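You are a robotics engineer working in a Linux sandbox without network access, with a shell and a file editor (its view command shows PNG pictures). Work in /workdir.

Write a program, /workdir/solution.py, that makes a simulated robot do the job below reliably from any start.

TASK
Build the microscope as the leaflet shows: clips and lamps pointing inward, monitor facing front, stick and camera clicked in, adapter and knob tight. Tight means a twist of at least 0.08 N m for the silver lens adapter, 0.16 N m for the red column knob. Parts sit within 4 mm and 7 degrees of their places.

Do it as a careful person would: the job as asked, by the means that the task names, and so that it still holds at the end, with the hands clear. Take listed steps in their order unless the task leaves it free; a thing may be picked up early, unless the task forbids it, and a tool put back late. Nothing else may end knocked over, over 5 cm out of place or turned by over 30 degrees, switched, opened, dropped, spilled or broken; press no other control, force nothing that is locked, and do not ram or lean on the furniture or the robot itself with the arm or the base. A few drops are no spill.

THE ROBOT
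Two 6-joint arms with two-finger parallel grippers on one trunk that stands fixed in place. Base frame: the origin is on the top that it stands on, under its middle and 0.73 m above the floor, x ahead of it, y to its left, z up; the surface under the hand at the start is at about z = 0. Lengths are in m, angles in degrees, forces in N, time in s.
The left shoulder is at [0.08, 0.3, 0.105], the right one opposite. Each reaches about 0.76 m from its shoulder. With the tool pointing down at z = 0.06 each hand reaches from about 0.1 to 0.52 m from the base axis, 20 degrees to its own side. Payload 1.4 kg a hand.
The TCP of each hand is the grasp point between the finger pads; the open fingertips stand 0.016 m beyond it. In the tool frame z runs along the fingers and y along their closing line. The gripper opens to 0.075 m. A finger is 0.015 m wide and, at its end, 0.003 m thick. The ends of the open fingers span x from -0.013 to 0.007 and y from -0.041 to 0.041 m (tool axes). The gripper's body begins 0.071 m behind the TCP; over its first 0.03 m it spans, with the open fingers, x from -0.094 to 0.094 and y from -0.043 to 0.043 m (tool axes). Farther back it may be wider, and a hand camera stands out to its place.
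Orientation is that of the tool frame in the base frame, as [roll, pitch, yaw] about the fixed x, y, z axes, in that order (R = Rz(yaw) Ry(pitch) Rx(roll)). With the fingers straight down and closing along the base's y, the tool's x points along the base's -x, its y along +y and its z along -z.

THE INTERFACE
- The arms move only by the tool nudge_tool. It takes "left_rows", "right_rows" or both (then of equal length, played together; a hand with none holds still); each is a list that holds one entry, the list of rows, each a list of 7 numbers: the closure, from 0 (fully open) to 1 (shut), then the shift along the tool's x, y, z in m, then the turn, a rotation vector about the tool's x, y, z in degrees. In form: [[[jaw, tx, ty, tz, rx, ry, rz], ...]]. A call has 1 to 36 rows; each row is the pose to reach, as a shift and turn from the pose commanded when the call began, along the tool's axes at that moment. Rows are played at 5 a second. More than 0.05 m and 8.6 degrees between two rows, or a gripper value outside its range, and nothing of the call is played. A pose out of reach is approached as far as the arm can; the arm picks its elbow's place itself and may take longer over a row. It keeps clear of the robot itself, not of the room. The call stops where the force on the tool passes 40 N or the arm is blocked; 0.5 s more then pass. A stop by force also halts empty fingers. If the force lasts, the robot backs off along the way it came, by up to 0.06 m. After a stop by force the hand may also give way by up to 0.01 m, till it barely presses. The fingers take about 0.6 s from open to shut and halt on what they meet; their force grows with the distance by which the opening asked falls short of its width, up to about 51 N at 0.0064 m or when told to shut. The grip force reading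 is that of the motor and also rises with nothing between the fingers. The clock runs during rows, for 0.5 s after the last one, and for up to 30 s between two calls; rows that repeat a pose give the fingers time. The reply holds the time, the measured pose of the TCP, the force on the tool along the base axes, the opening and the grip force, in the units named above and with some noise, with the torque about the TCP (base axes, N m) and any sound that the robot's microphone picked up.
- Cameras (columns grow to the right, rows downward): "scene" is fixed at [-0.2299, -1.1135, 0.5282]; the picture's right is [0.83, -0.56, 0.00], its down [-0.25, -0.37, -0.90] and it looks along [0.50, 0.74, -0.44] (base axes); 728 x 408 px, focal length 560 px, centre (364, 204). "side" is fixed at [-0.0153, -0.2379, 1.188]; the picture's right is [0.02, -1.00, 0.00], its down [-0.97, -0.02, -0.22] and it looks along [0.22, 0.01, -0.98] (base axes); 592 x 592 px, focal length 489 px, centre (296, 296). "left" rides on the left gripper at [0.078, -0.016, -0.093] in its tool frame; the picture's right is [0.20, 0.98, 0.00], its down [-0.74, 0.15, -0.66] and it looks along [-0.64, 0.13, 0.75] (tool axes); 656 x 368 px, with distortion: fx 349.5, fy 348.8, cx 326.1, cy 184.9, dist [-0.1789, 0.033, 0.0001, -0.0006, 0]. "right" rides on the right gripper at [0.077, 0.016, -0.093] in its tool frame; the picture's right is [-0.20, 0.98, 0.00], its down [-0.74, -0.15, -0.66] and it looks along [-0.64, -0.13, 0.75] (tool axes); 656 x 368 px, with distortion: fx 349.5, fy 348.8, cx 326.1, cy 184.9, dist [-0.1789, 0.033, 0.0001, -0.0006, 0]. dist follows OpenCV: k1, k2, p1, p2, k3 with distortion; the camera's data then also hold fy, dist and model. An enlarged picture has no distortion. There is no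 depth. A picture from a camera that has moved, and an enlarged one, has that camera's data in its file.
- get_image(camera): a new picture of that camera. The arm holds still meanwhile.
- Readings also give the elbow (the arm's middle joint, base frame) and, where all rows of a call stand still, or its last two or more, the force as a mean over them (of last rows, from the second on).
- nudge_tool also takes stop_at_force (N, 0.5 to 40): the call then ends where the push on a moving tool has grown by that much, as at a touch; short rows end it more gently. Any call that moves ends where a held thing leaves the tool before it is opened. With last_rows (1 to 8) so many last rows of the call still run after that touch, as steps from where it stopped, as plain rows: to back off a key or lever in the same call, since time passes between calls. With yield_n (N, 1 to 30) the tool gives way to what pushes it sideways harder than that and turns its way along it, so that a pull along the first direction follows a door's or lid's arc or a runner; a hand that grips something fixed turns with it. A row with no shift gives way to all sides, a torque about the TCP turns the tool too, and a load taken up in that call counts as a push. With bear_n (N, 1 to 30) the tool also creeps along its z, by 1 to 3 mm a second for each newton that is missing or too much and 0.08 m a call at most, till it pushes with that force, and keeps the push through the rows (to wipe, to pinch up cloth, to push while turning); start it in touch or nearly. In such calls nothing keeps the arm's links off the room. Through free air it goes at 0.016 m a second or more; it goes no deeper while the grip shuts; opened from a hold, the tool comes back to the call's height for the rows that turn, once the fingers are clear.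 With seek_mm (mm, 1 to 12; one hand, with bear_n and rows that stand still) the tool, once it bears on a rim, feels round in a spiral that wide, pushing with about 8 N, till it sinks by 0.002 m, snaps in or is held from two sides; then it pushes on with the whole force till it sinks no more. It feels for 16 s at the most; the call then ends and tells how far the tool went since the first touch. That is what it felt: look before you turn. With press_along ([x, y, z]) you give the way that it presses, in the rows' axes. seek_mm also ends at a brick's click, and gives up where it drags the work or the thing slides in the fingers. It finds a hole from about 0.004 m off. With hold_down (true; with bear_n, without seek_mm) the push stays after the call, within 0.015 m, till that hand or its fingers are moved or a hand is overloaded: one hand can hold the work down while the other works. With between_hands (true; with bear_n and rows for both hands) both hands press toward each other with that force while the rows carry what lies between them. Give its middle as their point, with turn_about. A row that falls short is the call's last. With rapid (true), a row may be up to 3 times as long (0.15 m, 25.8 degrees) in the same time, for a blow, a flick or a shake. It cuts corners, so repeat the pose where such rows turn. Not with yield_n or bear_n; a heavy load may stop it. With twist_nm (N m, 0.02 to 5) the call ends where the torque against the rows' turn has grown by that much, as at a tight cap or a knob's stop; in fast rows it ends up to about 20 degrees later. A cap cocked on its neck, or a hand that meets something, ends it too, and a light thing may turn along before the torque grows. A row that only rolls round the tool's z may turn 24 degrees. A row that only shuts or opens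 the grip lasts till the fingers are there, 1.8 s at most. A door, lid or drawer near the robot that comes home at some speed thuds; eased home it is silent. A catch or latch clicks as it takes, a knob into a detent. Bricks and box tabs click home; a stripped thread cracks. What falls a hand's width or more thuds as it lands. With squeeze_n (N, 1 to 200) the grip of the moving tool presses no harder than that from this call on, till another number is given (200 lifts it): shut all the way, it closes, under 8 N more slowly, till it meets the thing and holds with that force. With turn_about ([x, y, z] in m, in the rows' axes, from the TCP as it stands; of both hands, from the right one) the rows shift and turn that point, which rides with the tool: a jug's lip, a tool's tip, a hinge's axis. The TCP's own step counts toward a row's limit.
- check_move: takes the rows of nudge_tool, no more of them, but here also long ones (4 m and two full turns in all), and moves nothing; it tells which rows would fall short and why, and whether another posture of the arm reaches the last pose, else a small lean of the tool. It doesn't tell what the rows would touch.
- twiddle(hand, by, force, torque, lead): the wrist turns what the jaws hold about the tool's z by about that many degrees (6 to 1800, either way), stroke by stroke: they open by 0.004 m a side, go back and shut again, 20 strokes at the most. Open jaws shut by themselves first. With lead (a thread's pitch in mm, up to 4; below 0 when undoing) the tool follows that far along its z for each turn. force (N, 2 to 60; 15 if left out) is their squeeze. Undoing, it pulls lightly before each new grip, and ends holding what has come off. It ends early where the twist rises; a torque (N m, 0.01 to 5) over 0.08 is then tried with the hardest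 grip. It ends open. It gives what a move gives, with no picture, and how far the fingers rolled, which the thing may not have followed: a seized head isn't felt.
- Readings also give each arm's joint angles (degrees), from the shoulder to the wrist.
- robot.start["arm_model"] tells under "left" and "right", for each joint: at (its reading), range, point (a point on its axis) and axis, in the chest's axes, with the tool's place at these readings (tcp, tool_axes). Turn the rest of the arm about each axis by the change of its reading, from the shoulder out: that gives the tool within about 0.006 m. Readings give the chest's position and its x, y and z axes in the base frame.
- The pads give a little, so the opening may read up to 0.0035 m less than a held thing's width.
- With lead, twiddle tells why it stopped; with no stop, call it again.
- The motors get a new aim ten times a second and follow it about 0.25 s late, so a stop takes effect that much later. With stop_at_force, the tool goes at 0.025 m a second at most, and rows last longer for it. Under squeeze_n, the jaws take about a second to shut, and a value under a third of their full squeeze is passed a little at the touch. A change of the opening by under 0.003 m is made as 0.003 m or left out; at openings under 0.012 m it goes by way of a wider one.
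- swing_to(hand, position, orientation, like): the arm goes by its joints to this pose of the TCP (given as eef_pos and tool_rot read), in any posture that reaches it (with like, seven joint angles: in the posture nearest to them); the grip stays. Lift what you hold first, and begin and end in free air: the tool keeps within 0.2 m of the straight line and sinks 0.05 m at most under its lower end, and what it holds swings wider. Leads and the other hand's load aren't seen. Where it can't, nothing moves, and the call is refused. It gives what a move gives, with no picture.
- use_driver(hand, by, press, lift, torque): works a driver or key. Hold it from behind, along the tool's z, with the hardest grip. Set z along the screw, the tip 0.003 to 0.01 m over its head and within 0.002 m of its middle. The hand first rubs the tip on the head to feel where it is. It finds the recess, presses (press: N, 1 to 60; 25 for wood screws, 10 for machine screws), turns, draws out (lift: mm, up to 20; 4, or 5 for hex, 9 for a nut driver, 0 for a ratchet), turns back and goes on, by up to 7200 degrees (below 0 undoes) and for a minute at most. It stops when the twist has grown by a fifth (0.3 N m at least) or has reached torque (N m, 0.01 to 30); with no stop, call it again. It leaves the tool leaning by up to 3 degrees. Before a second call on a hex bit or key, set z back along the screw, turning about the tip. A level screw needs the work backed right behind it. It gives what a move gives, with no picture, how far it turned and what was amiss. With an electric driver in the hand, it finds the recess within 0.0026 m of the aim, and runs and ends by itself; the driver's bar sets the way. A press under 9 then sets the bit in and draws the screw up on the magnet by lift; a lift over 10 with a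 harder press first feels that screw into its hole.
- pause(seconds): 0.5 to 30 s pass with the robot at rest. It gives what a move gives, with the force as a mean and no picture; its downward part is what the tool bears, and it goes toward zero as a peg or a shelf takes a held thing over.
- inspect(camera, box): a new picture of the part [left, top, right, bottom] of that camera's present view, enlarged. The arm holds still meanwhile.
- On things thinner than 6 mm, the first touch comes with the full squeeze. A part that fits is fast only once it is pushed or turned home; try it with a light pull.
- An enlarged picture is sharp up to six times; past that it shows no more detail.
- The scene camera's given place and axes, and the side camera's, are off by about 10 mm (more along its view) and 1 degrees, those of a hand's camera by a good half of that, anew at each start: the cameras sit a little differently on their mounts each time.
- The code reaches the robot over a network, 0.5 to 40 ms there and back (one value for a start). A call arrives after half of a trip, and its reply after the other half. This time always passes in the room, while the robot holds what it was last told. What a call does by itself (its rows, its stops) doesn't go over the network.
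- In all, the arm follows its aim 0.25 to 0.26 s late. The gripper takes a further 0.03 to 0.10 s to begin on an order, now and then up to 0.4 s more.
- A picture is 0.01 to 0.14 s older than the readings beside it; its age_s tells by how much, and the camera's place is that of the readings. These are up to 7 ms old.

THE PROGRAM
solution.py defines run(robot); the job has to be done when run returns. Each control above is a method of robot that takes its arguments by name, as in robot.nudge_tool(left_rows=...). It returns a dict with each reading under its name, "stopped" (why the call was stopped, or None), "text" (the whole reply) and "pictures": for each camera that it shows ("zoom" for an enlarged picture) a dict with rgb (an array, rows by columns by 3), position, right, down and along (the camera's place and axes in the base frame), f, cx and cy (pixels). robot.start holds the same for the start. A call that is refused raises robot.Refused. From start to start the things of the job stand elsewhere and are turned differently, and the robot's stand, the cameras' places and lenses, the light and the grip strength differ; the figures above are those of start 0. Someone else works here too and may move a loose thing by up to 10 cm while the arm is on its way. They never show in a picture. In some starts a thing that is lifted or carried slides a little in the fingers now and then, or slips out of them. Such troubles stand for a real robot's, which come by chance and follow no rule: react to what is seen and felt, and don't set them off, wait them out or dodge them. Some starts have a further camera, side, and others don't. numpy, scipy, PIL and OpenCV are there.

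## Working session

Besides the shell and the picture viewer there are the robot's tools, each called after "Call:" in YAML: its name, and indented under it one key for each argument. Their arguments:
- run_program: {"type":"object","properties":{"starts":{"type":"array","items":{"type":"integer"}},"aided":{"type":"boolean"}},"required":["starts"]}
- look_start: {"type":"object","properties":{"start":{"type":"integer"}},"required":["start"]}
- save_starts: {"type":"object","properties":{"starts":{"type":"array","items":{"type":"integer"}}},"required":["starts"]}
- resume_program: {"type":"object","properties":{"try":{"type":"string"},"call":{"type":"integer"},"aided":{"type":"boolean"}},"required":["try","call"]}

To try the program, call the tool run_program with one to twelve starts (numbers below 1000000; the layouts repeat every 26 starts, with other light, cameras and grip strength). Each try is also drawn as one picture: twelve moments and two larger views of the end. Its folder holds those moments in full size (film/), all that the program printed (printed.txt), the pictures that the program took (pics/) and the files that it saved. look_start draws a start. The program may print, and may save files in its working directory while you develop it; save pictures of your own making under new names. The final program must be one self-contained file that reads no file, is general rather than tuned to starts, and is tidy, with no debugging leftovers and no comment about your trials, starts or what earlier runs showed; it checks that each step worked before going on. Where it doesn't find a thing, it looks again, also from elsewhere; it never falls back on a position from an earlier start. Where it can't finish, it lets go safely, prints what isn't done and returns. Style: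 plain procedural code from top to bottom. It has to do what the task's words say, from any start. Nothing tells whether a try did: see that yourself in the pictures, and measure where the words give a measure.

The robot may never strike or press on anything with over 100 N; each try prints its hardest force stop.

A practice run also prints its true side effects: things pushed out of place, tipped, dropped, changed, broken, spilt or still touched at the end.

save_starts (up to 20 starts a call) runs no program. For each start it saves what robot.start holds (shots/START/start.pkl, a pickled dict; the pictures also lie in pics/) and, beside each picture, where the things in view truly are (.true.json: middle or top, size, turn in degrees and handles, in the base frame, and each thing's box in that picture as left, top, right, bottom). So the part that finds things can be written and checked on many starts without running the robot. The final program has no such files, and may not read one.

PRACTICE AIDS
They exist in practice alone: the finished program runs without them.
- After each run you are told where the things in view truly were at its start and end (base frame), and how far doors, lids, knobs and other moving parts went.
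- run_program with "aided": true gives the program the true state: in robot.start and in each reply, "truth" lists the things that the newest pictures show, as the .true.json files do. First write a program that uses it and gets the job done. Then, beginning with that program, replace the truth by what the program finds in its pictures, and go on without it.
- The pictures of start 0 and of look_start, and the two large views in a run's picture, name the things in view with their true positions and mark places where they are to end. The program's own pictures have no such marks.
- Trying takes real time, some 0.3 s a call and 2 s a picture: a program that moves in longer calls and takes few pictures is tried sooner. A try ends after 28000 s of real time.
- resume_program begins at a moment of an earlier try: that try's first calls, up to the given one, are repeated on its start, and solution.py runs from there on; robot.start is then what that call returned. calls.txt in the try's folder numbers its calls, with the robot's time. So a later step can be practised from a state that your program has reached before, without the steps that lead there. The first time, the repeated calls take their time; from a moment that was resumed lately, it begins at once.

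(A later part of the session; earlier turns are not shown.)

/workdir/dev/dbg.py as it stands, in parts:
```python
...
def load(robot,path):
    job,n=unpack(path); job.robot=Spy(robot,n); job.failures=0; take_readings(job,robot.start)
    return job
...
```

Call:
run_program:
  starts: [182,183,184,185,186,187,188,189,190,191,192]

```text
start 182: the program ran to its end; ended at 1765 s after 1027 calls; force stops 0; side effects: none; picture: runs/043_start182/film.png
truly, at the start (base frame, m): blue stage plate middle [0.241, -0.112, 0.005], turned -90.0 degrees; stage clip middle [0.267, -0.005, 0.007], turned -101.0 degrees; spot lamp middle [0.328, -0.021, 0.051], turned -1.0 degrees; stage clip middle [0.163, -0.121, 0.007], turned -60.0 degrees; spot lamp middle [0.327, -0.081, 0.051], turned -1.0 degrees; long column sleeve middle [0.4, -0.169, 0.039], turned -115.0 degrees; short column sleeve middle [0.404, -0.058, 0.023], turned -120.0 degrees; focus arm middle [0.263, -0.52, 0.014], turned -96.0 degrees; zoom lens middle [0.191, -0.606, 0.046], turned -68.0 degrees; grey monitor bracket middle [0.483, -0.525, 0.011], turned -105.0 degrees; small monitor middle [0.437, -0.751, 0.045], turned -110.0 degrees; red memory stick middle [0.315, -0.139, 0.031], turned -91.0 degrees; silver lens adapter middle [0.248, -0.691, 0.012], turned -97.0 degrees; blue camera middle [0.295, -0.603, 0.021], turned -63.0 degrees; red column knob middle [0.381, -0.621, 0.009], turned -113.0 degrees; white dock middle [0.36, 0.295, 0.026], turned -90.0 degrees
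truly, at the end (base frame, m): blue stage plate middle [0.241, -0.32, 0.025], turned 90.0 degrees; stage clip middle [0.242, -0.354, 0.037], turned 87.0 degrees; spot lamp middle [0.241, -0.389, 0.053], turned 90.0 degrees; stage clip middle [0.242, -0.286, 0.037], turned -88.0 degrees; spot lamp middle [0.241, -0.251, 0.053], turned -91.0 degrees; long column sleeve middle [0.334, -0.319, 0.059], turned -90.0 degrees; short column sleeve middle [0.334, -0.32, 0.149], turned -180.0 degrees; focus arm middle [0.285, -0.32, 0.111], turned -90.0 degrees; zoom lens middle [0.241, -0.32, 0.112], turned 175.0 degrees; grey monitor bracket middle [0.333, -0.384, 0.183], turned -91.0 degrees; small monitor middle [0.332, -0.413, 0.217], turned -91.0 degrees; red memory stick middle [0.318, -0.258, 0.033], turned 90.0 degrees; silver lens adapter middle [0.239, -0.32, 0.164], turned -170.0 degrees; blue camera middle [0.239, -0.32, 0.189], turned 78.0 degrees; red column knob middle [0.334, -0.32, 0.198], turned -166.0 degrees; white dock middle [0.36, 0.445, 0.026], turned -90.0 degrees
The microscope is built.

start 183: the program ran to its end; ended at 1630 s after 925 calls; force stops 0; side effects: none; picture: runs/043_start183/film.png
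truly, at the start (base frame, m): blue stage plate middle [0.196, 0.399, 0.005], turned -76.0 degrees; stage clip middle [0.095, 0.445, 0.007], turned -80.0 degrees; spot lamp middle [0.302, 0.516, 0.051], turned 11.0 degrees; stage clip middle [0.144, 0.508, 0.007], turned -120.0 degrees; spot lamp middle [0.316, 0.458, 0.051], turned 14.0 degrees; long column sleeve middle [0.414, 0.306, 0.039], turned -112.0 degrees; short column sleeve middle [0.405, 0.449, 0.023], turned -61.0 degrees; focus arm middle [0.199, -0.021, 0.014], turned -91.0 degrees; zoom lens middle [0.189, -0.095, 0.046], turned -69.0 degrees; grey monitor bracket middle [0.375, -0.023, 0.011], turned -77.0 degrees; small monitor middle [0.498, -0.21, 0.045], turned -100.0 degrees; red memory stick middle [0.319, 0.399, 0.031], turned -76.0 degrees; silver lens adapter middle [0.292, -0.229, 0.012], turned -86.0 degrees; blue camera middle [0.282, -0.113, 0.021], turned -89.0 degrees; red column knob middle [0.206, -0.177, 0.009], turned -111.0 degrees; black divider middle [0.219, 0.652, 0.036], turned 0.0 degrees
truly, at the end (base frame, m): blue stage plate middle [0.24, 0.18, 0.025], turned 90.0 degrees; stage clip middle [0.24, 0.214, 0.037], turned -89.0 degrees; spot lamp middle [0.241, 0.111, 0.053], turned 90.0 degrees; stage clip middle [0.241, 0.147, 0.037], turned 87.0 degrees; spot lamp middle [0.24, 0.249, 0.053], turned -90.0 degrees; long column sleeve middle [0.334, 0.181, 0.059], turned -90.0 degrees; short column sleeve middle [0.334, 0.181, 0.149], turned -90.0 degrees; focus arm middle [0.284, 0.181, 0.111], turned -89.0 degrees; zoom lens middle [0.24, 0.181, 0.112], turned -65.0 degrees; grey monitor bracket middle [0.333, 0.116, 0.182], turned -91.0 degrees; small monitor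 middle [0.332, 0.087, 0.217], turned -91.0 degrees; red memory stick middle [0.317, 0.243, 0.033], turned 90.0 degrees; silver lens adapter middle [0.239, 0.18, 0.164], turned -79.0 degrees; blue camera middle [0.239, 0.18, 0.189], turned 2.0 degrees; red column knob middle [0.334, 0.181, 0.197], turned -73.0 degrees; black divider middle [0.219, 0.652, 0.036], turned 0.0 degrees
Fitting the clip: the second clip is not where it was.
The microscope is built.

start 184: the program ran to its end; ended at 1593 s after 872 calls; force stops 0; side effects: none; picture: runs/043_start184/film.png
truly, at the start (base frame, m): blue stage plate middle [0.182, -0.127, 0.005], turned -90.0 degrees; stage clip middle [0.115, -0.055, 0.007], turned -82.0 degrees; spot lamp middle [0.294, -0.023, 0.051], turned -2.0 degrees; stage clip middle [0.202, -0.034, 0.007], turned -123.0 degrees; spot lamp middle [0.291, -0.083, 0.051], turned -2.0 degrees; long column sleeve middle [0.357, -0.131, 0.039], turned -86.0 degrees; short column sleeve middle [0.367, -0.076, 0.023], turned -105.0 degrees; focus arm middle [0.271, -0.511, 0.014], turned -95.0 degrees; zoom lens middle [0.112, -0.507, 0.046], turned -72.0 degrees; grey monitor bracket middle [0.4, -0.582, 0.011], turned -73.0 degrees; small monitor middle [0.5, -0.585, 0.045], turned -99.0 degrees; red memory stick middle [0.279, -0.14, 0.031], turned -92.0 degrees; silver lens adapter middle [0.093, -0.664, 0.012], turned -102.0 degrees; blue camera middle [0.211, -0.594, 0.021], turned -76.0 degrees; red column knob middle [0.282, -0.717, 0.009], turned -73.0 degrees; white dock middle [0.36, 0.295, 0.026], turned -90.0 degrees
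truly, at the end (base frame, m): blue stage plate middle [0.243, -0.321, 0.025], turned 90.0 degrees; stage clip middle [0.242, -0.354, 0.037], turned 93.0 degrees; spot lamp middle [0.243, -0.389, 0.053], turned 90.0 degrees; stage clip middle [0.243, -0.287, 0.037], turned -93.0 degrees; spot lamp middle [0.243, -0.251, 0.053], turned -90.0 degrees; long column sleeve middle [0.336, -0.321, 0.059], turned -90.0 degrees; short column sleeve middle [0.336, -0.32, 0.149], turned -90.0 degrees; focus arm middle [0.287, -0.32, 0.111], turned -90.0 degrees; zoom lens middle [0.242, -0.32, 0.112], turned -69.0 degrees; grey monitor bracket middle [0.334, -0.385, 0.182], turned -91.0 degrees; small monitor middle [0.333, -0.414, 0.217], turned -91.0 degrees; red memory stick middle [0.32, -0.258, 0.033], turned -90.0 degrees; silver lens adapter middle [0.241, -0.32, 0.164], turned 58.0 degrees; blue camera middle [0.241, -0.32, 0.189], turned 29.0 degrees; red column knob middle [0.336, -0.321, 0.198], turned 17.0 degrees; white dock middle [0.36, 0.445, 0.026], turned -90.0 degrees
The microscope is built.

start 185: the program ran to its end; ended at 1637 s after 925 calls; force stops 0; side effects: none; picture: runs/043_start185/film.png
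truly, at the start (base frame, m): blue stage plate middle [0.163, -0.124, 0.005], turned -101.0 degrees; stage clip middle [0.233, -0.123, 0.007], turned -100.0 degrees; spot lamp middle [0.303, -0.034, 0.051], turned 15.0 degrees; stage clip middle [0.174, -0.027, 0.007], turned -89.0 degrees; spot lamp middle [0.319, -0.092, 0.051], turned 15.0 degrees; long column sleeve middle [0.408, -0.277, 0.039], turned -99.0 degrees; short column sleeve middle [0.413, -0.061, 0.023], turned -95.0 degrees; focus arm middle [0.26, -0.49, 0.014], turned -89.0 degrees; zoom lens middle [0.144, -0.607, 0.046], turned -117.0 degrees; grey monitor bracket middle [0.472, -0.533, 0.011], turned -112.0 degrees; small monitor middle [0.484, -0.701, 0.045], turned -61.0 degrees; red memory stick middle [0.324, -0.151, 0.031], turned -75.0 degrees; silver lens adapter middle [0.181, -0.714, 0.012], turned -66.0 degrees; blue camera middle [0.283, -0.584, 0.021], turned -79.0 degrees; red column knob middle [0.212, -0.586, 0.009], turned -95.0 degrees; white dock middle [0.36, 0.295, 0.026], turned -90.0 degrees
truly, at the end (base frame, m): blue stage plate middle [0.241, -0.32, 0.025], turned 90.0 degrees; stage clip middle [0.241, -0.353, 0.037], turned 90.0 degrees; spot lamp middle [0.24, -0.389, 0.053], turned 90.0 degrees; stage clip middle [0.241, -0.286, 0.037], turned -90.0 degrees; spot lamp middle [0.241, -0.251, 0.053], turned -90.0 degrees; long column sleeve middle [0.334, -0.32, 0.059], turned 90.0 degrees; short column sleeve middle [0.334, -0.32, 0.149], turned -90.0 degrees; focus arm middle [0.284, -0.32, 0.111], turned -90.0 degrees; zoom lens middle [0.24, -0.32, 0.112], turned -64.0 degrees; grey monitor bracket middle [0.333, -0.385, 0.182], turned -91.0 degrees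; small monitor middle [0.332, -0.414, 0.217], turned -91.0 degrees; red memory stick middle [0.318, -0.258, 0.033], turned 90.0 degrees; silver lens adapter middle [0.239, -0.32, 0.164], turned 4.0 degrees; blue camera middle [0.238, -0.32, 0.189], turned -105.0 degrees; red column knob middle [0.334, -0.32, 0.198], turned -74.0 degrees; white dock middle [0.36, 0.445, 0.026], turned -90.0 degrees
The microscope is built.

start 186: the program ran to its end; ended at 1698 s after 972 calls; force stops 0; side effects: none; picture: runs/043_start186/film.png
truly, at the start (base frame, m): blue stage plate middle [0.173, -0.135, 0.005], turned -68.0 degrees; stage clip middle [0.199, 0.019, 0.007], turned -80.0 degrees; spot lamp middle [0.339, -0.015, 0.051], turned -12.0 degrees; stage clip middle [0.252, 0.021, 0.007], turned -98.0 degrees; spot lamp middle [0.327, -0.073, 0.051], turned -12.0 degrees; long column sleeve middle [0.395, -0.144, 0.039], turned -95.0 degrees; short column sleeve middle [0.398, -0.048, 0.023], turned -76.0 degrees; focus arm middle [0.176, -0.51, 0.014], turned -84.0 degrees; zoom lens middle [0.162, -0.602, 0.046], turned -78.0 degrees; grey monitor bracket middle [0.375, -0.567, 0.011], turned -88.0 degrees; small monitor middle [0.509, -0.594, 0.045], turned -62.0 degrees; red memory stick middle [0.305, -0.128, 0.031], turned -102.0 degrees; silver lens adapter middle [0.17, -0.693, 0.012], turned -96.0 degrees; blue camera middle [0.278, -0.598, 0.021], turned -122.0 degrees; red column knob middle [0.335, -0.693, 0.009], turned -117.0 degrees; white dock middle [0.36, 0.295, 0.026], turned -90.0 degrees
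truly, at the end (base frame, m): blue stage plate middle [0.241, -0.32, 0.025], turned 90.0 degrees; stage clip middle [0.241, -0.286, 0.037], turned -90.0 degrees; spot lamp middle [0.24, -0.389, 0.053], turned 90.0 degrees; stage clip middle [0.241, -0.354, 0.037], turned 88.0 degrees; spot lamp middle [0.24, -0.251, 0.053], turned -91.0 degrees; long column sleeve middle [0.334, -0.32, 0.059], turned -90.0 degrees; short column sleeve middle [0.334, -0.32, 0.149], turned 180.0 degrees; focus arm middle [0.284, -0.32, 0.111], turned -90.0 degrees; zoom lens middle [0.24, -0.32, 0.112], turned 51.0 degrees; grey monitor bracket middle [0.332, -0.385, 0.182], turned -91.0 degrees; small monitor middle [0.331, -0.414, 0.217], turned -91.0 degrees; red memory stick middle [0.318, -0.258, 0.033], turned -90.0 degrees; silver lens adapter middle [0.239, -0.32, 0.164], turned 47.0 degrees; blue camera middle [0.238, -0.32, 0.189], turned -134.0 degrees; red column knob middle [0.334, -0.32, 0.198], turned -13.0 degrees; white dock middle [0.36, 0.445, 0.026], turned -90.0 degrees
Fitting the focus arm: the focus arm is not where it was.
The microscope is built.

start 187: the program ran to its end; ended at 1909 s after 1049 calls; force stops 0; side effects: none; picture: runs/043_start187/film.png
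truly, at the start (base frame, m): blue stage plate middle [0.239, -0.052, 0.005], turned -115.0 degrees; stage clip middle [0.315, -0.026, 0.007], turned -84.0 degrees; spot lamp middle [0.385, -0.008, 0.051], turned -1.0 degrees; stage clip middle [0.218, 0.074, 0.007], turned -63.0 degrees; spot lamp middle [0.384, -0.068, 0.051], turned -1.0 degrees; long column sleeve middle [0.431, -0.137, 0.039], turned -96.0 degrees; short column sleeve middle [0.438, 0.037, 0.023], turned -105.0 degrees; focus arm middle [0.243, -0.434, 0.014], turned -98.0 degrees; zoom lens middle [0.191, -0.536, 0.046], turned -70.0 degrees; grey monitor bracket middle [0.548, -0.409, 0.011], turned -92.0 degrees; small monitor middle [0.532, -0.579, 0.045], turned -56.0 degrees; red memory stick middle [0.373, -0.126, 0.031], turned -91.0 degrees; silver lens adapter middle [0.268, -0.636, 0.012], turned -79.0 degrees; blue camera middle [0.274, -0.517, 0.021], turned -85.0 degrees; red column knob middle [0.35, -0.529, 0.009], turned -106.0 degrees; white dock middle [0.41, 0.345, 0.026], turned -90.0 degrees
truly, at the end (base frame, m): blue stage plate middle [0.29, -0.27, 0.025], turned -90.0 degrees; stage clip middle [0.292, -0.236, 0.037], turned -85.0 degrees; spot lamp middle [0.29, -0.339, 0.053], turned 90.0 degrees; stage clip middle [0.291, -0.304, 0.037], turned 88.0 degrees; spot lamp middle [0.291, -0.201, 0.053], turned -90.0 degrees; long column sleeve middle [0.384, -0.27, 0.059], turned -90.0 degrees; short column sleeve middle [0.384, -0.27, 0.149], turned 180.0 degrees; focus arm middle [0.334, -0.27, 0.111], turned -90.0 degrees; zoom lens middle [0.291, -0.27, 0.112], turned -159.0 degrees; grey monitor bracket middle [0.383, -0.335, 0.182], turned -90.0 degrees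; small monitor middle [0.383, -0.364, 0.217], turned -90.0 degrees; red memory stick middle [0.368, -0.208, 0.033], turned -90.0 degrees; silver lens adapter middle [0.29, -0.27, 0.165], turned -149.0 degrees; blue camera middle [0.289, -0.27, 0.189], turned 0.0 degrees; red column knob middle [0.384, -0.27, 0.197], turned -166.0 degrees; white dock middle [0.41, 0.495, 0.026], turned -90.0 degrees
Fitting the monitor: the stand comes along with the monitor.
Fitting the monitor: the stand comes along with the monitor.
The microscope is built.

start 188: the program ran to its end; ended at 1704 s after 950 calls; force stops 0; side effects: none; picture: runs/043_start188/film.png
truly, at the start (base frame, m): blue stage plate middle [0.19, -0.121, 0.005], turned -64.0 degrees; stage clip middle [0.185, 0.001, 0.007], turned -83.0 degrees; spot lamp middle [0.297, -0.035, 0.051], turned 12.0 degrees; stage clip middle [0.301, 0.03, 0.007], turned -59.0 degrees; spot lamp middle [0.309, -0.094, 0.051], turned 12.0 degrees; long column sleeve middle [0.406, -0.252, 0.039], turned -101.0 degrees; short column sleeve middle [0.386, -0.179, 0.023], turned -106.0 degrees; focus arm middle [0.183, -0.496, 0.014], turned -70.0 degrees; zoom lens middle [0.172, -0.594, 0.046], turned -68.0 degrees; grey monitor bracket middle [0.471, -0.454, 0.011], turned -86.0 degrees; small monitor middle [0.407, -0.73, 0.045], turned -71.0 degrees; red memory stick middle [0.31, -0.153, 0.031], turned -78.0 degrees; silver lens adapter middle [0.097, -0.639, 0.012], turned -79.0 degrees; blue camera middle [0.302, -0.601, 0.021], turned -84.0 degrees; red column knob middle [0.265, -0.674, 0.009], turned -91.0 degrees; white dock middle [0.36, 0.295, 0.026], turned -90.0 degrees
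truly, at the end (base frame, m): blue stage plate middle [0.242, -0.32, 0.025], turned 90.0 degrees; stage clip middle [0.242, -0.286, 0.037], turned -88.0 degrees; spot lamp middle [0.242, -0.389, 0.053], turned 90.0 degrees; stage clip middle [0.242, -0.353, 0.037], turned 90.0 degrees; spot lamp middle [0.242, -0.251, 0.053], turned -90.0 degrees; long column sleeve middle [0.335, -0.32, 0.059], turned -90.0 degrees; short column sleeve middle [0.335, -0.32, 0.149], turned -90.0 degrees; focus arm middle [0.286, -0.32, 0.111], turned -90.0 degrees; zoom lens middle [0.242, -0.32, 0.112], turned -86.0 degrees; grey monitor bracket middle [0.333, -0.385, 0.182], turned -91.0 degrees; small monitor middle [0.332, -0.414, 0.217], turned -91.0 degrees; red memory stick middle [0.319, -0.258, 0.033], turned 90.0 degrees; silver lens adapter middle [0.24, -0.32, 0.164], turned -165.0 degrees; blue camera middle [0.24, -0.32, 0.189], turned -80.0 degrees; red column knob middle [0.335, -0.32, 0.197], turned -74.0 degrees; white dock middle [0.36, 0.445, 0.026], turned -90.0 degrees
Fitting the plate: the plate is not where it was.
The microscope is built.

start 189: the program ran to its end; ended at 1726 s after 969 calls; force stops 0; side effects: none; picture: runs/043_start189/film.png
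truly, at the start (base frame, m): blue stage plate middle [0.152, -0.104, 0.005], turned -66.0 degrees; stage clip middle [0.15, 0.014, 0.007], turned -68.0 degrees; spot lamp middle [0.312, -0.052, 0.051], turned -2.0 degrees; stage clip middle [0.283, 0.025, 0.007], turned -77.0 degrees; spot lamp middle [0.31, -0.112, 0.051], turned -2.0 degrees; long column sleeve middle [0.378, -0.153, 0.039], turned -97.0 degrees; short column sleeve middle [0.423, -0.029, 0.023], turned -66.0 degrees; focus arm middle [0.279, -0.509, 0.014], turned -86.0 degrees; zoom lens middle [0.127, -0.577, 0.046], turned -89.0 degrees; grey monitor bracket middle [0.509, -0.437, 0.011], turned -67.0 degrees; small monitor middle [0.498, -0.664, 0.045], turned -74.0 degrees; red memory stick middle [0.297, -0.169, 0.031], turned -92.0 degrees; silver lens adapter middle [0.209, -0.718, 0.012], turned -103.0 degrees; blue camera middle [0.298, -0.581, 0.021], turned -102.0 degrees; red column knob middle [0.329, -0.686, 0.009], turned -86.0 degrees; white dock middle [0.36, 0.295, 0.026], turned -90.0 degrees
truly, at the end (base frame, m): blue stage plate middle [0.241, -0.32, 0.025], turned 90.0 degrees; stage clip middle [0.242, -0.286, 0.037], turned -86.0 degrees; spot lamp middle [0.241, -0.389, 0.053], turned 90.0 degrees; stage clip middle [0.242, -0.354, 0.037], turned 86.0 degrees; spot lamp middle [0.241, -0.251, 0.053], turned -90.0 degrees; long column sleeve middle [0.335, -0.32, 0.059], turned -90.0 degrees; short column sleeve middle [0.334, -0.32, 0.149], turned -180.0 degrees; focus arm middle [0.285, -0.32, 0.111], turned -90.0 degrees; zoom lens middle [0.241, -0.32, 0.112], turned 124.0 degrees; grey monitor bracket middle [0.333, -0.385, 0.182], turned -91.0 degrees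; small monitor middle [0.332, -0.414, 0.217], turned -91.0 degrees; red memory stick middle [0.318, -0.258, 0.033], turned -88.0 degrees; silver lens adapter middle [0.24, -0.32, 0.164], turned 178.0 degrees; blue camera middle [0.239, -0.32, 0.189], turned -161.0 degrees; red column knob middle [0.334, -0.32, 0.198], turned -74.0 degrees; white dock middle [0.36, 0.445, 0.026], turned -90.0 degrees
The microscope is built.

start 190: the program ran to its end; ended at 1588 s after 896 calls; force stops 0; side effects: none; picture: runs/043_start190/film.png
truly, at the start (base frame, m): blue stage plate middle [0.153, -0.134, 0.005], turned -81.0 degrees; stage clip middle [0.221, 0.048, 0.007], turned -90.0 degrees; spot lamp middle [0.324, -0.018, 0.051], turned 0.0 degrees; stage clip middle [0.258, -0.102, 0.007], turned -124.0 degrees; spot lamp middle [0.324, -0.078, 0.051], turned 0.0 degrees; long column sleeve middle [0.379, -0.131, 0.039], turned -71.0 degrees; short column sleeve middle [0.392, -0.074, 0.023], turned -72.0 degrees; focus arm middle [0.279, -0.471, 0.014], turned -87.0 degrees; zoom lens middle [0.226, -0.584, 0.046], turned -100.0 degrees; grey monitor bracket middle [0.408, -0.535, 0.011], turned -77.0 degrees; small monitor middle [0.431, -0.71, 0.045], turned -61.0 degrees; red memory stick middle [0.314, -0.136, 0.031], turned -90.0 degrees; silver lens adapter middle [0.22, -0.716, 0.012], turned -123.0 degrees; blue camera middle [0.306, -0.56, 0.021], turned -54.0 degrees; red column knob middle [0.339, -0.676, 0.009], turned -103.0 degrees; white dock middle [0.36, 0.295, 0.026], turned -90.0 degrees
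truly, at the end (base frame, m): blue stage plate middle [0.241, -0.321, 0.025], turned 90.0 degrees; stage clip middle [0.241, -0.354, 0.037], turned 90.0 degrees; spot lamp middle [0.241, -0.389, 0.053], turned 90.0 degrees; stage clip middle [0.243, -0.287, 0.037], turned -86.0 degrees; spot lamp middle [0.243, -0.251, 0.053], turned -87.0 degrees; long column sleeve middle [0.335, -0.32, 0.059], turned -90.0 degrees; short column sleeve middle [0.335, -0.32, 0.149], turned 180.0 degrees; focus arm middle [0.285, -0.32, 0.111], turned -90.0 degrees; zoom lens middle [0.241, -0.32, 0.112], turned 53.0 degrees; grey monitor bracket middle [0.333, -0.385, 0.183], turned -92.0 degrees; small monitor middle [0.332, -0.413, 0.217], turned -91.0 degrees; red memory stick middle [0.319, -0.258, 0.033], turned -90.0 degrees; silver lens adapter middle [0.24, -0.321, 0.164], turned 89.0 degrees; blue camera middle [0.239, -0.321, 0.189], turned -29.0 degrees; red column knob middle [0.335, -0.32, 0.197], turned -74.0 degrees; white dock middle [0.36, 0.445, 0.026], turned -90.0 degrees
The microscope is built.

start 191: the program ran to its end; ended at 1598 s after 942 calls; force stops 0; side effects: none; picture: runs/043_start191/film.png
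truly, at the start (base frame, m): blue stage plate middle [0.139, -0.108, 0.005], turned -128.0 degrees; stage clip middle [0.317, 0.02, 0.007], turned -57.0 degrees; spot lamp middle [0.324, -0.054, 0.051], turned -8.0 degrees; stage clip middle [0.184, 0.002, 0.007], turned -75.0 degrees; spot lamp middle [0.315, -0.114, 0.051], turned -8.0 degrees; long column sleeve middle [0.433, -0.131, 0.039], turned -70.0 degrees; short column sleeve middle [0.422, -0.054, 0.023], turned -102.0 degrees; focus arm middle [0.214, -0.497, 0.014], turned -108.0 degrees; zoom lens middle [0.19, -0.585, 0.046], turned -98.0 degrees; grey monitor bracket middle [0.427, -0.446, 0.011], turned -74.0 degrees; small monitor middle [0.471, -0.625, 0.045], turned -61.0 degrees; red memory stick middle [0.296, -0.17, 0.031], turned -98.0 degrees; silver lens adapter middle [0.116, -0.665, 0.012], turned -124.0 degrees; blue camera middle [0.254, -0.582, 0.021], turned -94.0 degrees; red column knob middle [0.291, -0.658, 0.009], turned -114.0 degrees; white dock middle [0.36, 0.295, 0.026], turned -90.0 degrees
truly, at the end (base frame, m): blue stage plate middle [0.241, -0.32, 0.025], turned 90.0 degrees; stage clip middle [0.241, -0.286, 0.037], turned -92.0 degrees; spot lamp middle [0.241, -0.389, 0.053], turned 89.0 degrees; stage clip middle [0.24, -0.353, 0.037], turned 92.0 degrees; spot lamp middle [0.241, -0.251, 0.053], turned -90.0 degrees; long column sleeve middle [0.334, -0.319, 0.059], turned -90.0 degrees; short column sleeve middle [0.334, -0.32, 0.149], turned -90.0 degrees; focus arm middle [0.285, -0.32, 0.111], turned -90.0 degrees; zoom lens middle [0.241, -0.32, 0.112], turned 59.0 degrees; grey monitor bracket middle [0.333, -0.384, 0.182], turned -91.0 degrees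; small monitor middle [0.332, -0.414, 0.216], turned -91.0 degrees; red memory stick middle [0.318, -0.258, 0.033], turned -90.0 degrees; silver lens adapter middle [0.239, -0.32, 0.164], turned -60.0 degrees; blue camera middle [0.239, -0.32, 0.189], turned -94.0 degrees; red column knob middle [0.334, -0.32, 0.198], turned 17.0 degrees; white dock middle [0.36, 0.445, 0.026], turned -90.0 degrees
The microscope is built.

start 192: the program ran to its end; ended at 1794 s after 1024 calls; force stops 0; side effects: none; picture: runs/043_start192/film.png
truly, at the start (base frame, m): blue stage plate middle [0.125, 0.009, 0.005], turned -87.0 degrees; stage clip middle [0.121, 0.233, 0.007], turned -91.0 degrees; spot lamp middle [0.388, 0.253, 0.051], turned 1.0 degrees; stage clip middle [0.251, 0.167, 0.007], turned -58.0 degrees; spot lamp middle [0.389, 0.193, 0.051], turned 1.0 degrees; long column sleeve middle [0.478, 0.016, 0.039], turned -98.0 degrees; short column sleeve middle [0.443, 0.203, 0.023], turned -100.0 degrees; focus arm middle [0.333, -0.236, 0.014], turned -81.0 degrees; zoom lens middle [0.234, -0.32, 0.046], turned -104.0 degrees; grey monitor bracket middle [0.532, -0.266, 0.011], turned -125.0 degrees; small monitor middle [0.547, -0.421, 0.045], turned -75.0 degrees; red memory stick middle [0.379, 0.135, 0.031], turned -89.0 degrees; silver lens adapter middle [0.228, -0.439, 0.012], turned -77.0 degrees; blue camera middle [0.359, -0.314, 0.021], turned -89.0 degrees; red column knob middle [0.411, -0.34, 0.009], turned -90.0 degrees; black divider middle [0.397, 0.402, 0.036], turned 0.0 degrees
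truly, at the end (base frame, m): blue stage plate middle [0.293, -0.07, 0.025], turned -89.0 degrees; stage clip middle [0.294, -0.104, 0.037], turned 93.0 degrees; spot lamp middle [0.294, -0.139, 0.053], turned 90.0 degrees; stage clip middle [0.294, -0.036, 0.037], turned -89.0 degrees; spot lamp middle [0.293, -0.001, 0.053], turned -89.0 degrees; long column sleeve middle [0.387, -0.069, 0.059], turned -179.0 degrees; short column sleeve middle [0.387, -0.069, 0.149], turned -89.0 degrees; focus arm middle [0.337, -0.07, 0.111], turned -89.0 degrees; zoom lens middle [0.293, -0.071, 0.112], turned -72.0 degrees; grey monitor bracket middle [0.387, -0.134, 0.183], turned -89.0 degrees; small monitor middle [0.387, -0.163, 0.217], turned -89.0 degrees; red memory stick middle [0.37, -0.008, 0.033], turned -89.0 degrees; silver lens adapter middle [0.292, -0.071, 0.164], turned 54.0 degrees; blue camera middle [0.291, -0.071, 0.189], turned -71.0 degrees; red column knob middle [0.387, -0.069, 0.197], turned -166.0 degrees; red scrap tray middle [0.2, -0.73, 0.012], turned -90.0 degrees
The microscope is built.
```

```bash
cd /workdir; sort -k2 -n /tmp/mem.txt | tail -2; ls runs/043_start187 | head; sed -n 480,484p runs/043_start187/calls.txt | cut -c1-300; cat dev/replay.py | cut -c1-220
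```

```text
02:50:04 3780 203
02:51:04 3782 202
calls.txt
film
film.png
pics
printed.txt
solution.py
480 833.1 s nudge_tool
481 835.5 s nudge_tool
482 837.8 s nudge_tool
483 840.4 s nudge_tool
484 841.3 s nudge_tool
"""survey offline from a self-contained run's pictures, with the calibration of a logged run of the same start"""
import sys,glob,json; sys.path.insert(0,'/workdir/dev')
from dbg import *
run,ref,lo,hi=sys.argv[1],sys.argv[2],int(sys.argv[3]),int(sys.argv[4])
job,n=unpack(f'/workdir/runs/{ref}/surveyed.pkl'); true=dict(job.places)
job.places={k:v for k,v in true.items() if k in('table','mast','left foot','right foot','base','surroundings')}
pics=[]
for f in sorted(glob.glob(f'/workdir/runs/{run}/pics/*_zoom.png'),key=lambda f:int(os.path.basename(f).split('_')[0])):
    k=int(os.path.basename(f).split('_')[0])
    if not lo<=k<=hi: continue
    z=json.load(open(f[:-3]+'json')); soft=cv2.GaussianBlur(cv2.imread(f)[...,::-1].astype(np.float32),(0,0),0.7); best=None
    for arm in job.arms.values():
        read=joints_for(arm.stated,picture_pose(z)@inv(arm.stated.mount))
        if not joint_room(arm.stated if False else Record(offsets=0),read)>0: continue
        arm.opening=0; arm.joints=true_joints(arm,read); o=other_arm(arm); o.joints=PARKED[o.hand]; pic=view_from(arm,arm.joints)
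        pic.soft=soft; pic.f,pic.centre,pic.size=z['f'],np.array([z['cx'],z['cy']])-0.5,np.array(soft.shape[1::-1])
        sc=fit(pic,pic.fingers,inv(arm.mount),spread(0.5,0.1),[],job.rng)[1]
        if best is None or sc>best[0]: best=sc,pic
    pic=best[1]; pic.n=k; pic.news=news_in(pic); pics.append(pic)
print([(p.n,p.arm.hand[0]) for p in pics])
base=job.places['base']
for name in LOOSE:
    fits=candidates(job,pics,name,base[:2,3]+(0.04,-0.06),(0.28,0.5),False)
    fits.sort(key=lambda f:-f[1]-0.5*f[2])
    ok=spot(job,pics,name,base[:2,3]+(0.04,-0.06),(0.28,0.5),0.48,0)
    print(name,ok,'true',vec(true[name])[[0,1,5]].round(0),[(*vec(T)[[0,1,5]].round(0).astype(int).tolist(),round(float(s),2),round(m_,2)) for T,s,m_ in fits[:3]])
```

View /workdir/runs/043_start187/film.png

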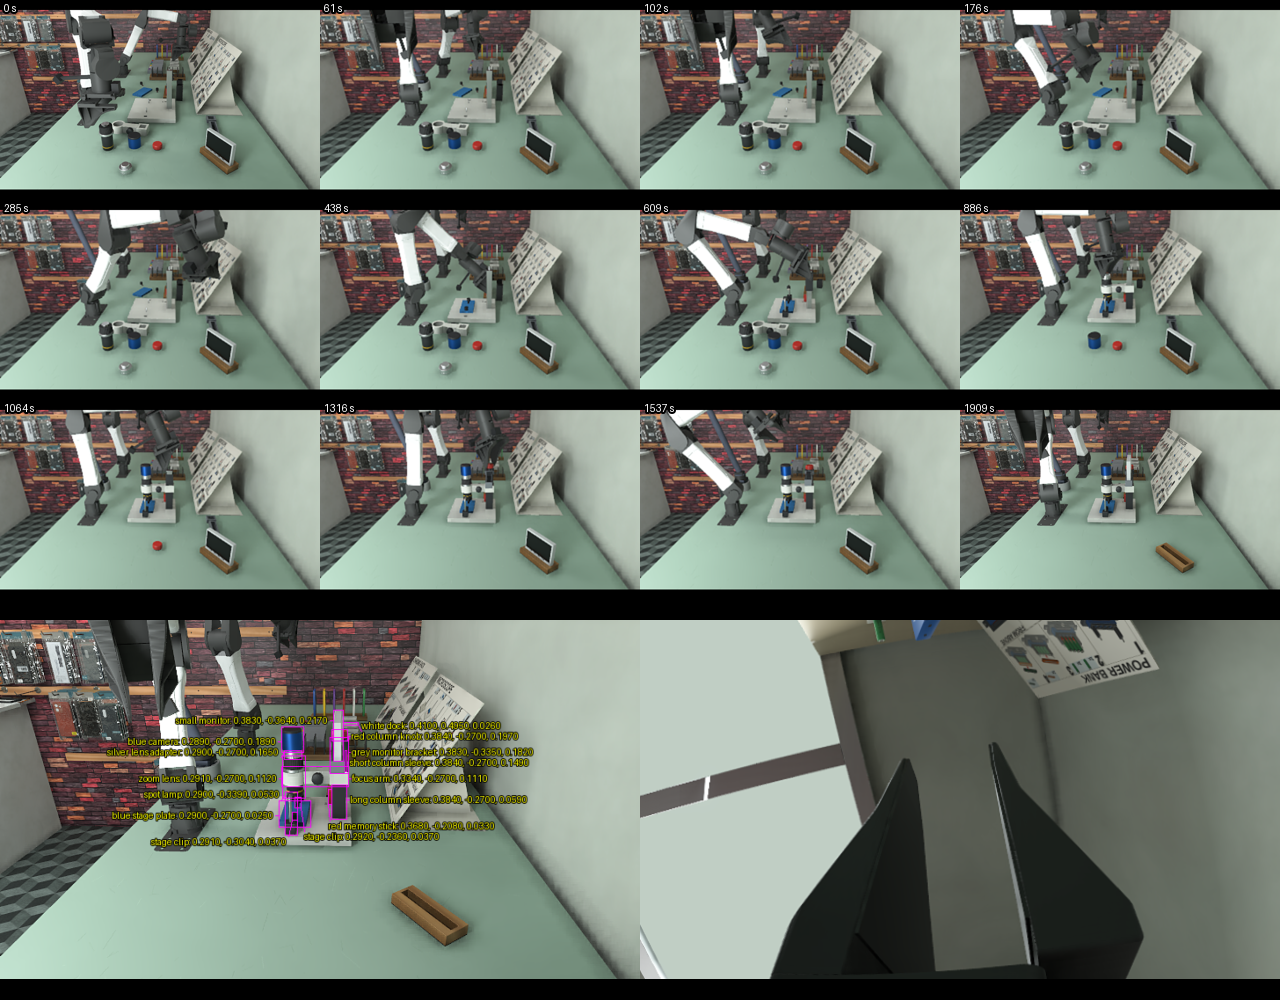

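```bash
cd /workdir; cat > dev/thr.py <<'E'
import pickle,sys,re,numpy as np
for run in sys.argv[1:]:
    try: L=pickle.load(open(f'/workdir/runs/{run}/log.pkl','rb'))
    except Exception: continue
    tr={}; hist={}
    for n,k,kw,r in L:
        for t in r.get('truth') or []: tr[t['name']]=t
        hist[n]={a:(tr[a]['yaw'],tr[a]['centre'][2]) for a in ('red column knob','silver lens adapter','zoom lens') if a in tr}
    cur=[]
    for l in open(f'/workdir/runs/{run}/log.txt'):
        m=re.match(r'\s+\[(\d+)\] twist (\S+)',l)
        if m: cur.append((int(m[1]),float(m[2])))
        m=re.match(r'\s+\[(\d+)\] screw (\S+)',l)
        if m:
            if len(cur)>10:
                n=int(m[1]); h=hist[min(max(hist),n+6)]; knob=h.get('red column knob',(0,0))[1]>0.15
                v=[c[1] for c in cur]
                print(run,'knob' if knob else 'adap',m[2],len(v),'med %.2f'%np.median(v[:len(v)//2]),' '.join('%.2f'%x for x in v[-7:]),'|',h['red column knob'] if knob else (h['silver lens adapter'],round((h['silver lens adapter'][0]-h['zoom lens'][0])%360)))
            cur=[]
E
python3 dev/thr.py $(ls runs | grep -E "^0(3[5-9]|4[12])") > /tmp/thr.txt; grep knob /tmp/thr.txt | cut -c1-130; grep adap /tmp/thr.txt | cut -c1-130
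```

```text
Traceback (most recent call last):
  File "/workdir/dev/thr.py", line 18, in <module>
    print(run,'knob' if knob else 'adap',m[2],len(v),'med %.2f'%np.median(v[:len(v)//2]),' '.join('%.2f'%x for x in v[-7:]),'|',h['red column knob'] if knob else (h['silver lens adapter'],round((h['silver lens adapter'][0]-h['zoom lens'][0])%360)))
                                                                                                                                                                   ~^^^^^^^^^^^^^^^^^^^^^^^
KeyError: 'silver lens adapter'
```

```bash
cd /workdir; sed -i "s/h=hist\[min(max(hist),n+6)\];/h=hist[min(max(hist),n+6)]\n                if 'silver lens adapter' not in h: cur=[]; continue\n               /" dev/thr.py; python3 dev/thr.py $(ls runs | grep -E "^0(3[5-9]|4[12])") > /tmp/thr.txt; grep knob /tmp/thr.txt | cut -c1-130; grep adap /tmp/thr.txt | cut -c1-130
```

```text
036_start22 knob True 100 med 0.11 0.09 0.06 0.14 0.23 0.30 0.41 0.69 | (-96.0, 0.198)
036_start24 knob True 98 med 0.10 0.10 0.12 0.10 0.11 0.07 0.09 1.20 | (-74.0, 0.198)
036_start29 knob True 106 med 0.11 0.16 0.06 0.13 0.18 0.15 0.52 0.56 | (-74.0, 0.197)
036_start41 knob True 103 med 0.10 0.12 0.15 0.21 0.25 0.38 0.36 0.39 | (-9.0, 0.198)
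036_start63 knob True 105 med 0.09 0.13 0.13 0.14 0.13 0.12 0.73 1.11 | (17.0, 0.197)
037_start31 knob True 100 med 0.10 0.13 0.17 0.29 0.34 0.22 0.29 0.90 | (-106.0, 0.198)
037_start46 knob True 101 med 0.10 0.12 0.14 0.10 0.08 0.12 0.37 0.99 | (100.0, 0.198)
037_start49 knob True 99 med 0.09 0.08 0.10 0.17 0.25 0.28 0.48 1.04 | (-107.0, 0.198)
037_start51 knob True 103 med 0.10 0.12 0.09 0.10 0.12 0.61 0.13 0.73 | (-74.0, 0.198)
037_start53 knob True 97 med 0.11 0.10 0.16 0.13 0.12 0.12 0.67 0.75 | (17.0, 0.198)
037_start54 knob True 89 med 0.09 0.10 0.09 0.10 0.12 0.09 0.31 1.03 | (-74.0, 0.198)
037_start62 knob True 97 med 0.10 0.11 0.12 0.11 0.10 0.28 0.36 0.66 | (-101.0, 0.198)
039_start30 knob True 101 med 0.10 0.12 0.09 0.04 0.11 0.32 0.34 0.83 | (9.0, 0.198)
039_start32 knob True 89 med 0.10 0.11 0.05 0.07 0.17 0.31 0.35 0.76 | (-17.0, 0.198)
039_start34 knob True 94 med 0.09 0.07 0.10 0.12 0.12 0.13 0.14 0.87 | (-166.0, 0.198)
039_start38 knob True 102 med 0.09 0.10 0.14 0.12 0.10 0.10 0.48 0.81 | (17.0, 0.198)
039_start39 knob True 99 med 0.11 0.09 0.10 0.10 0.13 0.14 0.34 0.81 | (9.0, 0.198)
039_start40 knob True 113 med 0.10 0.10 0.08 0.11 0.09 0.53 0.31 0.55 | (-74.0, 0.198)
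039_start43 knob True 95 med 0.09 0.13 0.10 0.09 0.14 0.11 0.43 0.77 | (-166.0, 0.197)
039_start57 knob True 105 med 0.09 0.11 0.15 0.09 0.09 0.30 0.62 0.35 | (-166.0, 0.197)
039_start73 knob True 112 med 0.09 0.11 0.11 0.12 0.08 0.15 0.13 1.07 | (17.0, 0.198)
041_start104 knob True 105 med 0.10 0.13 0.10 0.12 0.12 0.14 0.41 0.72 | (-74.0, 0.197)
041_start122 knob True 102 med 0.09 0.10 0.12 0.07 0.11 0.10 0.12 0.89 | (17.0, 0.198)
041_start130 knob True 96 med 0.09 0.10 0.09 0.14 0.14 0.12 0.10 0.95 | (-73.0, 0.198)
041_start135 knob True 107 med 0.09 0.13 0.14 0.12 0.28 0.30 0.33 0.77 | (-166.0, 0.197)
041_start139 knob True 96 med 0.11 0.07 0.12 0.20 0.35 0.41 0.35 0.87 | (-9.0, 0.198)
041_start145 knob True 100 med 0.09 0.05 0.18 0.24 0.34 0.26 0.35 1.01 | (-9.0, 0.198)
041_start148 knob True 99 med 0.09 0.11 0.06 0.09 0.19 0.30 0.40 0.41 | (-107.0, 0.198)
042_start104 knob True 104 med 0.09 0.08 0.12 0.08 0.11 0.10 0.57 0.45 | (-167.0, 0.198)
042_start114 knob True 100 med 0.10 0.15 0.10 0.14 0.11 0.09 0.64 0.65 | (17.0, 0.198)
042_start151 knob True 113 med 0.10 0.15 0.11 0.13 0.11 0.14 0.53 1.08 | (-166.0, 0.197)
042_start157 knob True 97 med 0.11 0.08 0.09 0.12 0.07 0.15 0.78 0.75 | (18.0, 0.198)
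042_start159 knob True 101 med 0.11 0.10 0.17 0.12 0.18 0.17 0.60 0.80 | (-74.0, 0.198)
042_start161 knob True 101 med 0.10 0.12 0.05 0.08 0.10 0.09 0.59 0.90 | (-76.0, 0.198)
042_start165 knob True 97 med 0.11 0.15 0.09 0.14 0.08 0.08 0.76 0.75 | (-74.0, 0.198)
042_start167 knob True 101 med 0.10 0.11 0.12 0.11 0.12 0.13 0.47 0.93 | (17.0, 0.197)
042_start176 knob True 103 med 0.10 0.10 0.12 0.08 0.11 0.13 0.62 1.05 | (-74.0, 0.198)
036_start22 adap True 81 med 0.08 0.19 0.16 0.19 0.12 0.19 0.21 0.25 | ((146.0, 0.164), 185)
036_start24 adap True 59 med 0.08 0.13 0.09 0.07 0.12 0.16 0.22 0.24 | ((-29.0, 0.164), 142)
036_start25 adap True 67 med 0.07 0.10 0.08 0.08 0.12 0.21 0.17 0.20 | ((-3.0, 0.164), 25)
036_start29 adap True 70 med 0.09 0.12 0.10 0.14 0.12 0.19 0.20 0.23 | ((4.0, 0.164), 87)
036_start41 adap True 63 med 0.08 0.06 0.08 0.12 0.18 0.21 0.19 0.21 | ((48.0, 0.164), 46)
036_start63 adap True 61 med 0.08 0.06 0.05 0.08 0.11 0.12 0.24 0.24 | ((-31.0, 0.164), 9)
037_start31 adap True 71 med 0.06 0.19 0.19 0.16 0.15 0.19 0.21 0.20 | ((-126.0, 0.164), 280)
037_start46 adap True 66 med 0.08 0.08 0.07 0.10 0.10 0.18 0.21 0.24 | ((-100.0, 0.164), 30)
037_start49 adap True 63 med 0.07 0.08 0.11 0.11 0.06 0.22 0.18 0.19 | ((143.0, 0.164), 110)
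037_start51 adap True 73 med 0.08 0.22 0.17 0.19 0.20 0.20 0.20 0.22 | ((-155.0, 0.164), 48)
037_start53 adap True 72 med 0.10 0.10 0.08 0.13 0.12 0.17 0.25 0.25 | ((-124.0, 0.164), 301)
037_start54 adap True 64 med 0.07 0.04 0.06 0.13 0.15 0.19 0.24 0.18 | ((-125.0, 0.164), 9)
037_start62 adap True 72 med 0.07 0.08 0.12 0.14 0.14 0.20 0.17 0.20 | ((-22.0, 0.164), 13)
039_start30 adap True 66 med 0.08 0.08 0.09 0.06 0.14 0.20 0.17 0.21 | ((141.0, 0.164), 346)
039_start32 adap True 68 med 0.07 0.16 0.20 0.17 0.16 0.22 0.17 0.20 | ((-112.0, 0.164), 348)
039_start34 adap True 83 med 0.08 0.10 0.17 0.17 0.18 0.18 0.18 0.22 | ((-179.0, 0.164), 354)
039_start38 adap True 71 med 0.08 0.14 0.18 0.19 0.15 0.18 0.19 0.22 | ((166.0, 0.164), 341)
039_start39 adap True 85 med 0.09 0.20 0.20 0.22 0.15 0.19 0.23 0.24 | ((-112.0, 0.164), 231)
039_start40 adap True 63 med 0.07 0.05 0.09 0.08 0.14 0.18 0.18 0.24 | ((53.0, 0.164), 137)
039_start43 adap True 65 med 0.09 0.17 0.17 0.21 0.11 0.20 0.23 0.23 | ((145.0, 0.164), 260)
039_start57 adap True 66 med 0.06 0.06 0.07 0.07 0.14 0.19 0.19 0.19 | ((-43.0, 0.164), 284)
039_start73 adap True 63 med 0.07 0.07 0.12 0.11 0.13 0.16 0.22 0.24 | ((95.0, 0.164), 198)
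041_start104 adap True 67 med 0.08 0.12 0.17 0.21 0.17 0.16 0.21 0.24 | ((-111.0, 0.164), 58)
041_start114 adap True 66 med 0.06 0.06 0.04 0.13 0.09 0.25 0.12 0.23 | ((95.0, 0.164), 152)
041_start122 adap True 64 med 0.07 0.08 0.07 0.10 0.12 0.19 0.17 0.21 | ((34.0, 0.164), 167)
041_start130 adap True 64 med 0.08 0.14 0.15 0.17 0.19 0.21 0.21 0.20 | ((-110.0, 0.164), 274)
041_start135 adap True 70 med 0.06 0.09 0.11 0.12 0.21 0.19 0.15 0.23 | ((-143.0, 0.164), 273)
041_start139 adap True 90 med 0.09 0.08 0.12 0.12 0.14 0.21 0.22 0.19 | ((42.0, 0.164), 111)
041_start145 adap True 66 med 0.08 0.08 0.08 0.07 0.13 0.21 0.23 0.24 | ((-45.0, 0.164), 163)
041_start148 adap True 68 med 0.07 0.21 0.18 0.19 0.17 0.19 0.20 0.20 | ((-145.0, 0.164), 122)
042_start104 adap True 99 med 0.09 0.18 0.18 0.07 0.14 0.23 0.22 0.23 | ((-13.0, 0.164), 318)
042_start114 adap True 66 med 0.06 0.12 0.05 0.08 0.14 0.21 0.18 0.17 | ((-18.0, 0.164), 72)
042_start151 adap True 70 med 0.06 0.06 0.10 0.12 0.11 0.24 0.20 0.21 | ((-167.0, 0.164), 357)
042_start157 adap True 65 med 0.09 0.08 0.05 0.08 0.14 0.21 0.23 0.26 | ((-85.0, 0.164), 63)
042_start159 adap True 65 med 0.08 0.16 0.14 0.12 0.18 0.21 0.17 0.22 | ((-38.0, 0.164), 32)
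042_start161 adap True 65 med 0.07 0.05 0.12 0.12 0.13 0.16 0.22 0.21 | ((14.0, 0.164), 249)
042_start165 adap True 73 med 0.09 0.18 0.21 0.17 0.21 0.18 0.18 0.26 | ((138.0, 0.164), 352)
042_start167 adap True 65 med 0.08 0.07 0.08 0.06 0.11 0.15 0.20 0.25 | ((155.0, 0.164), 210)
042_start176 adap True 65 med 0.08 0.10 0.15 0.12 0.20 0.18 0.23 0.26 | ((28.0, 0.164), 140)
```

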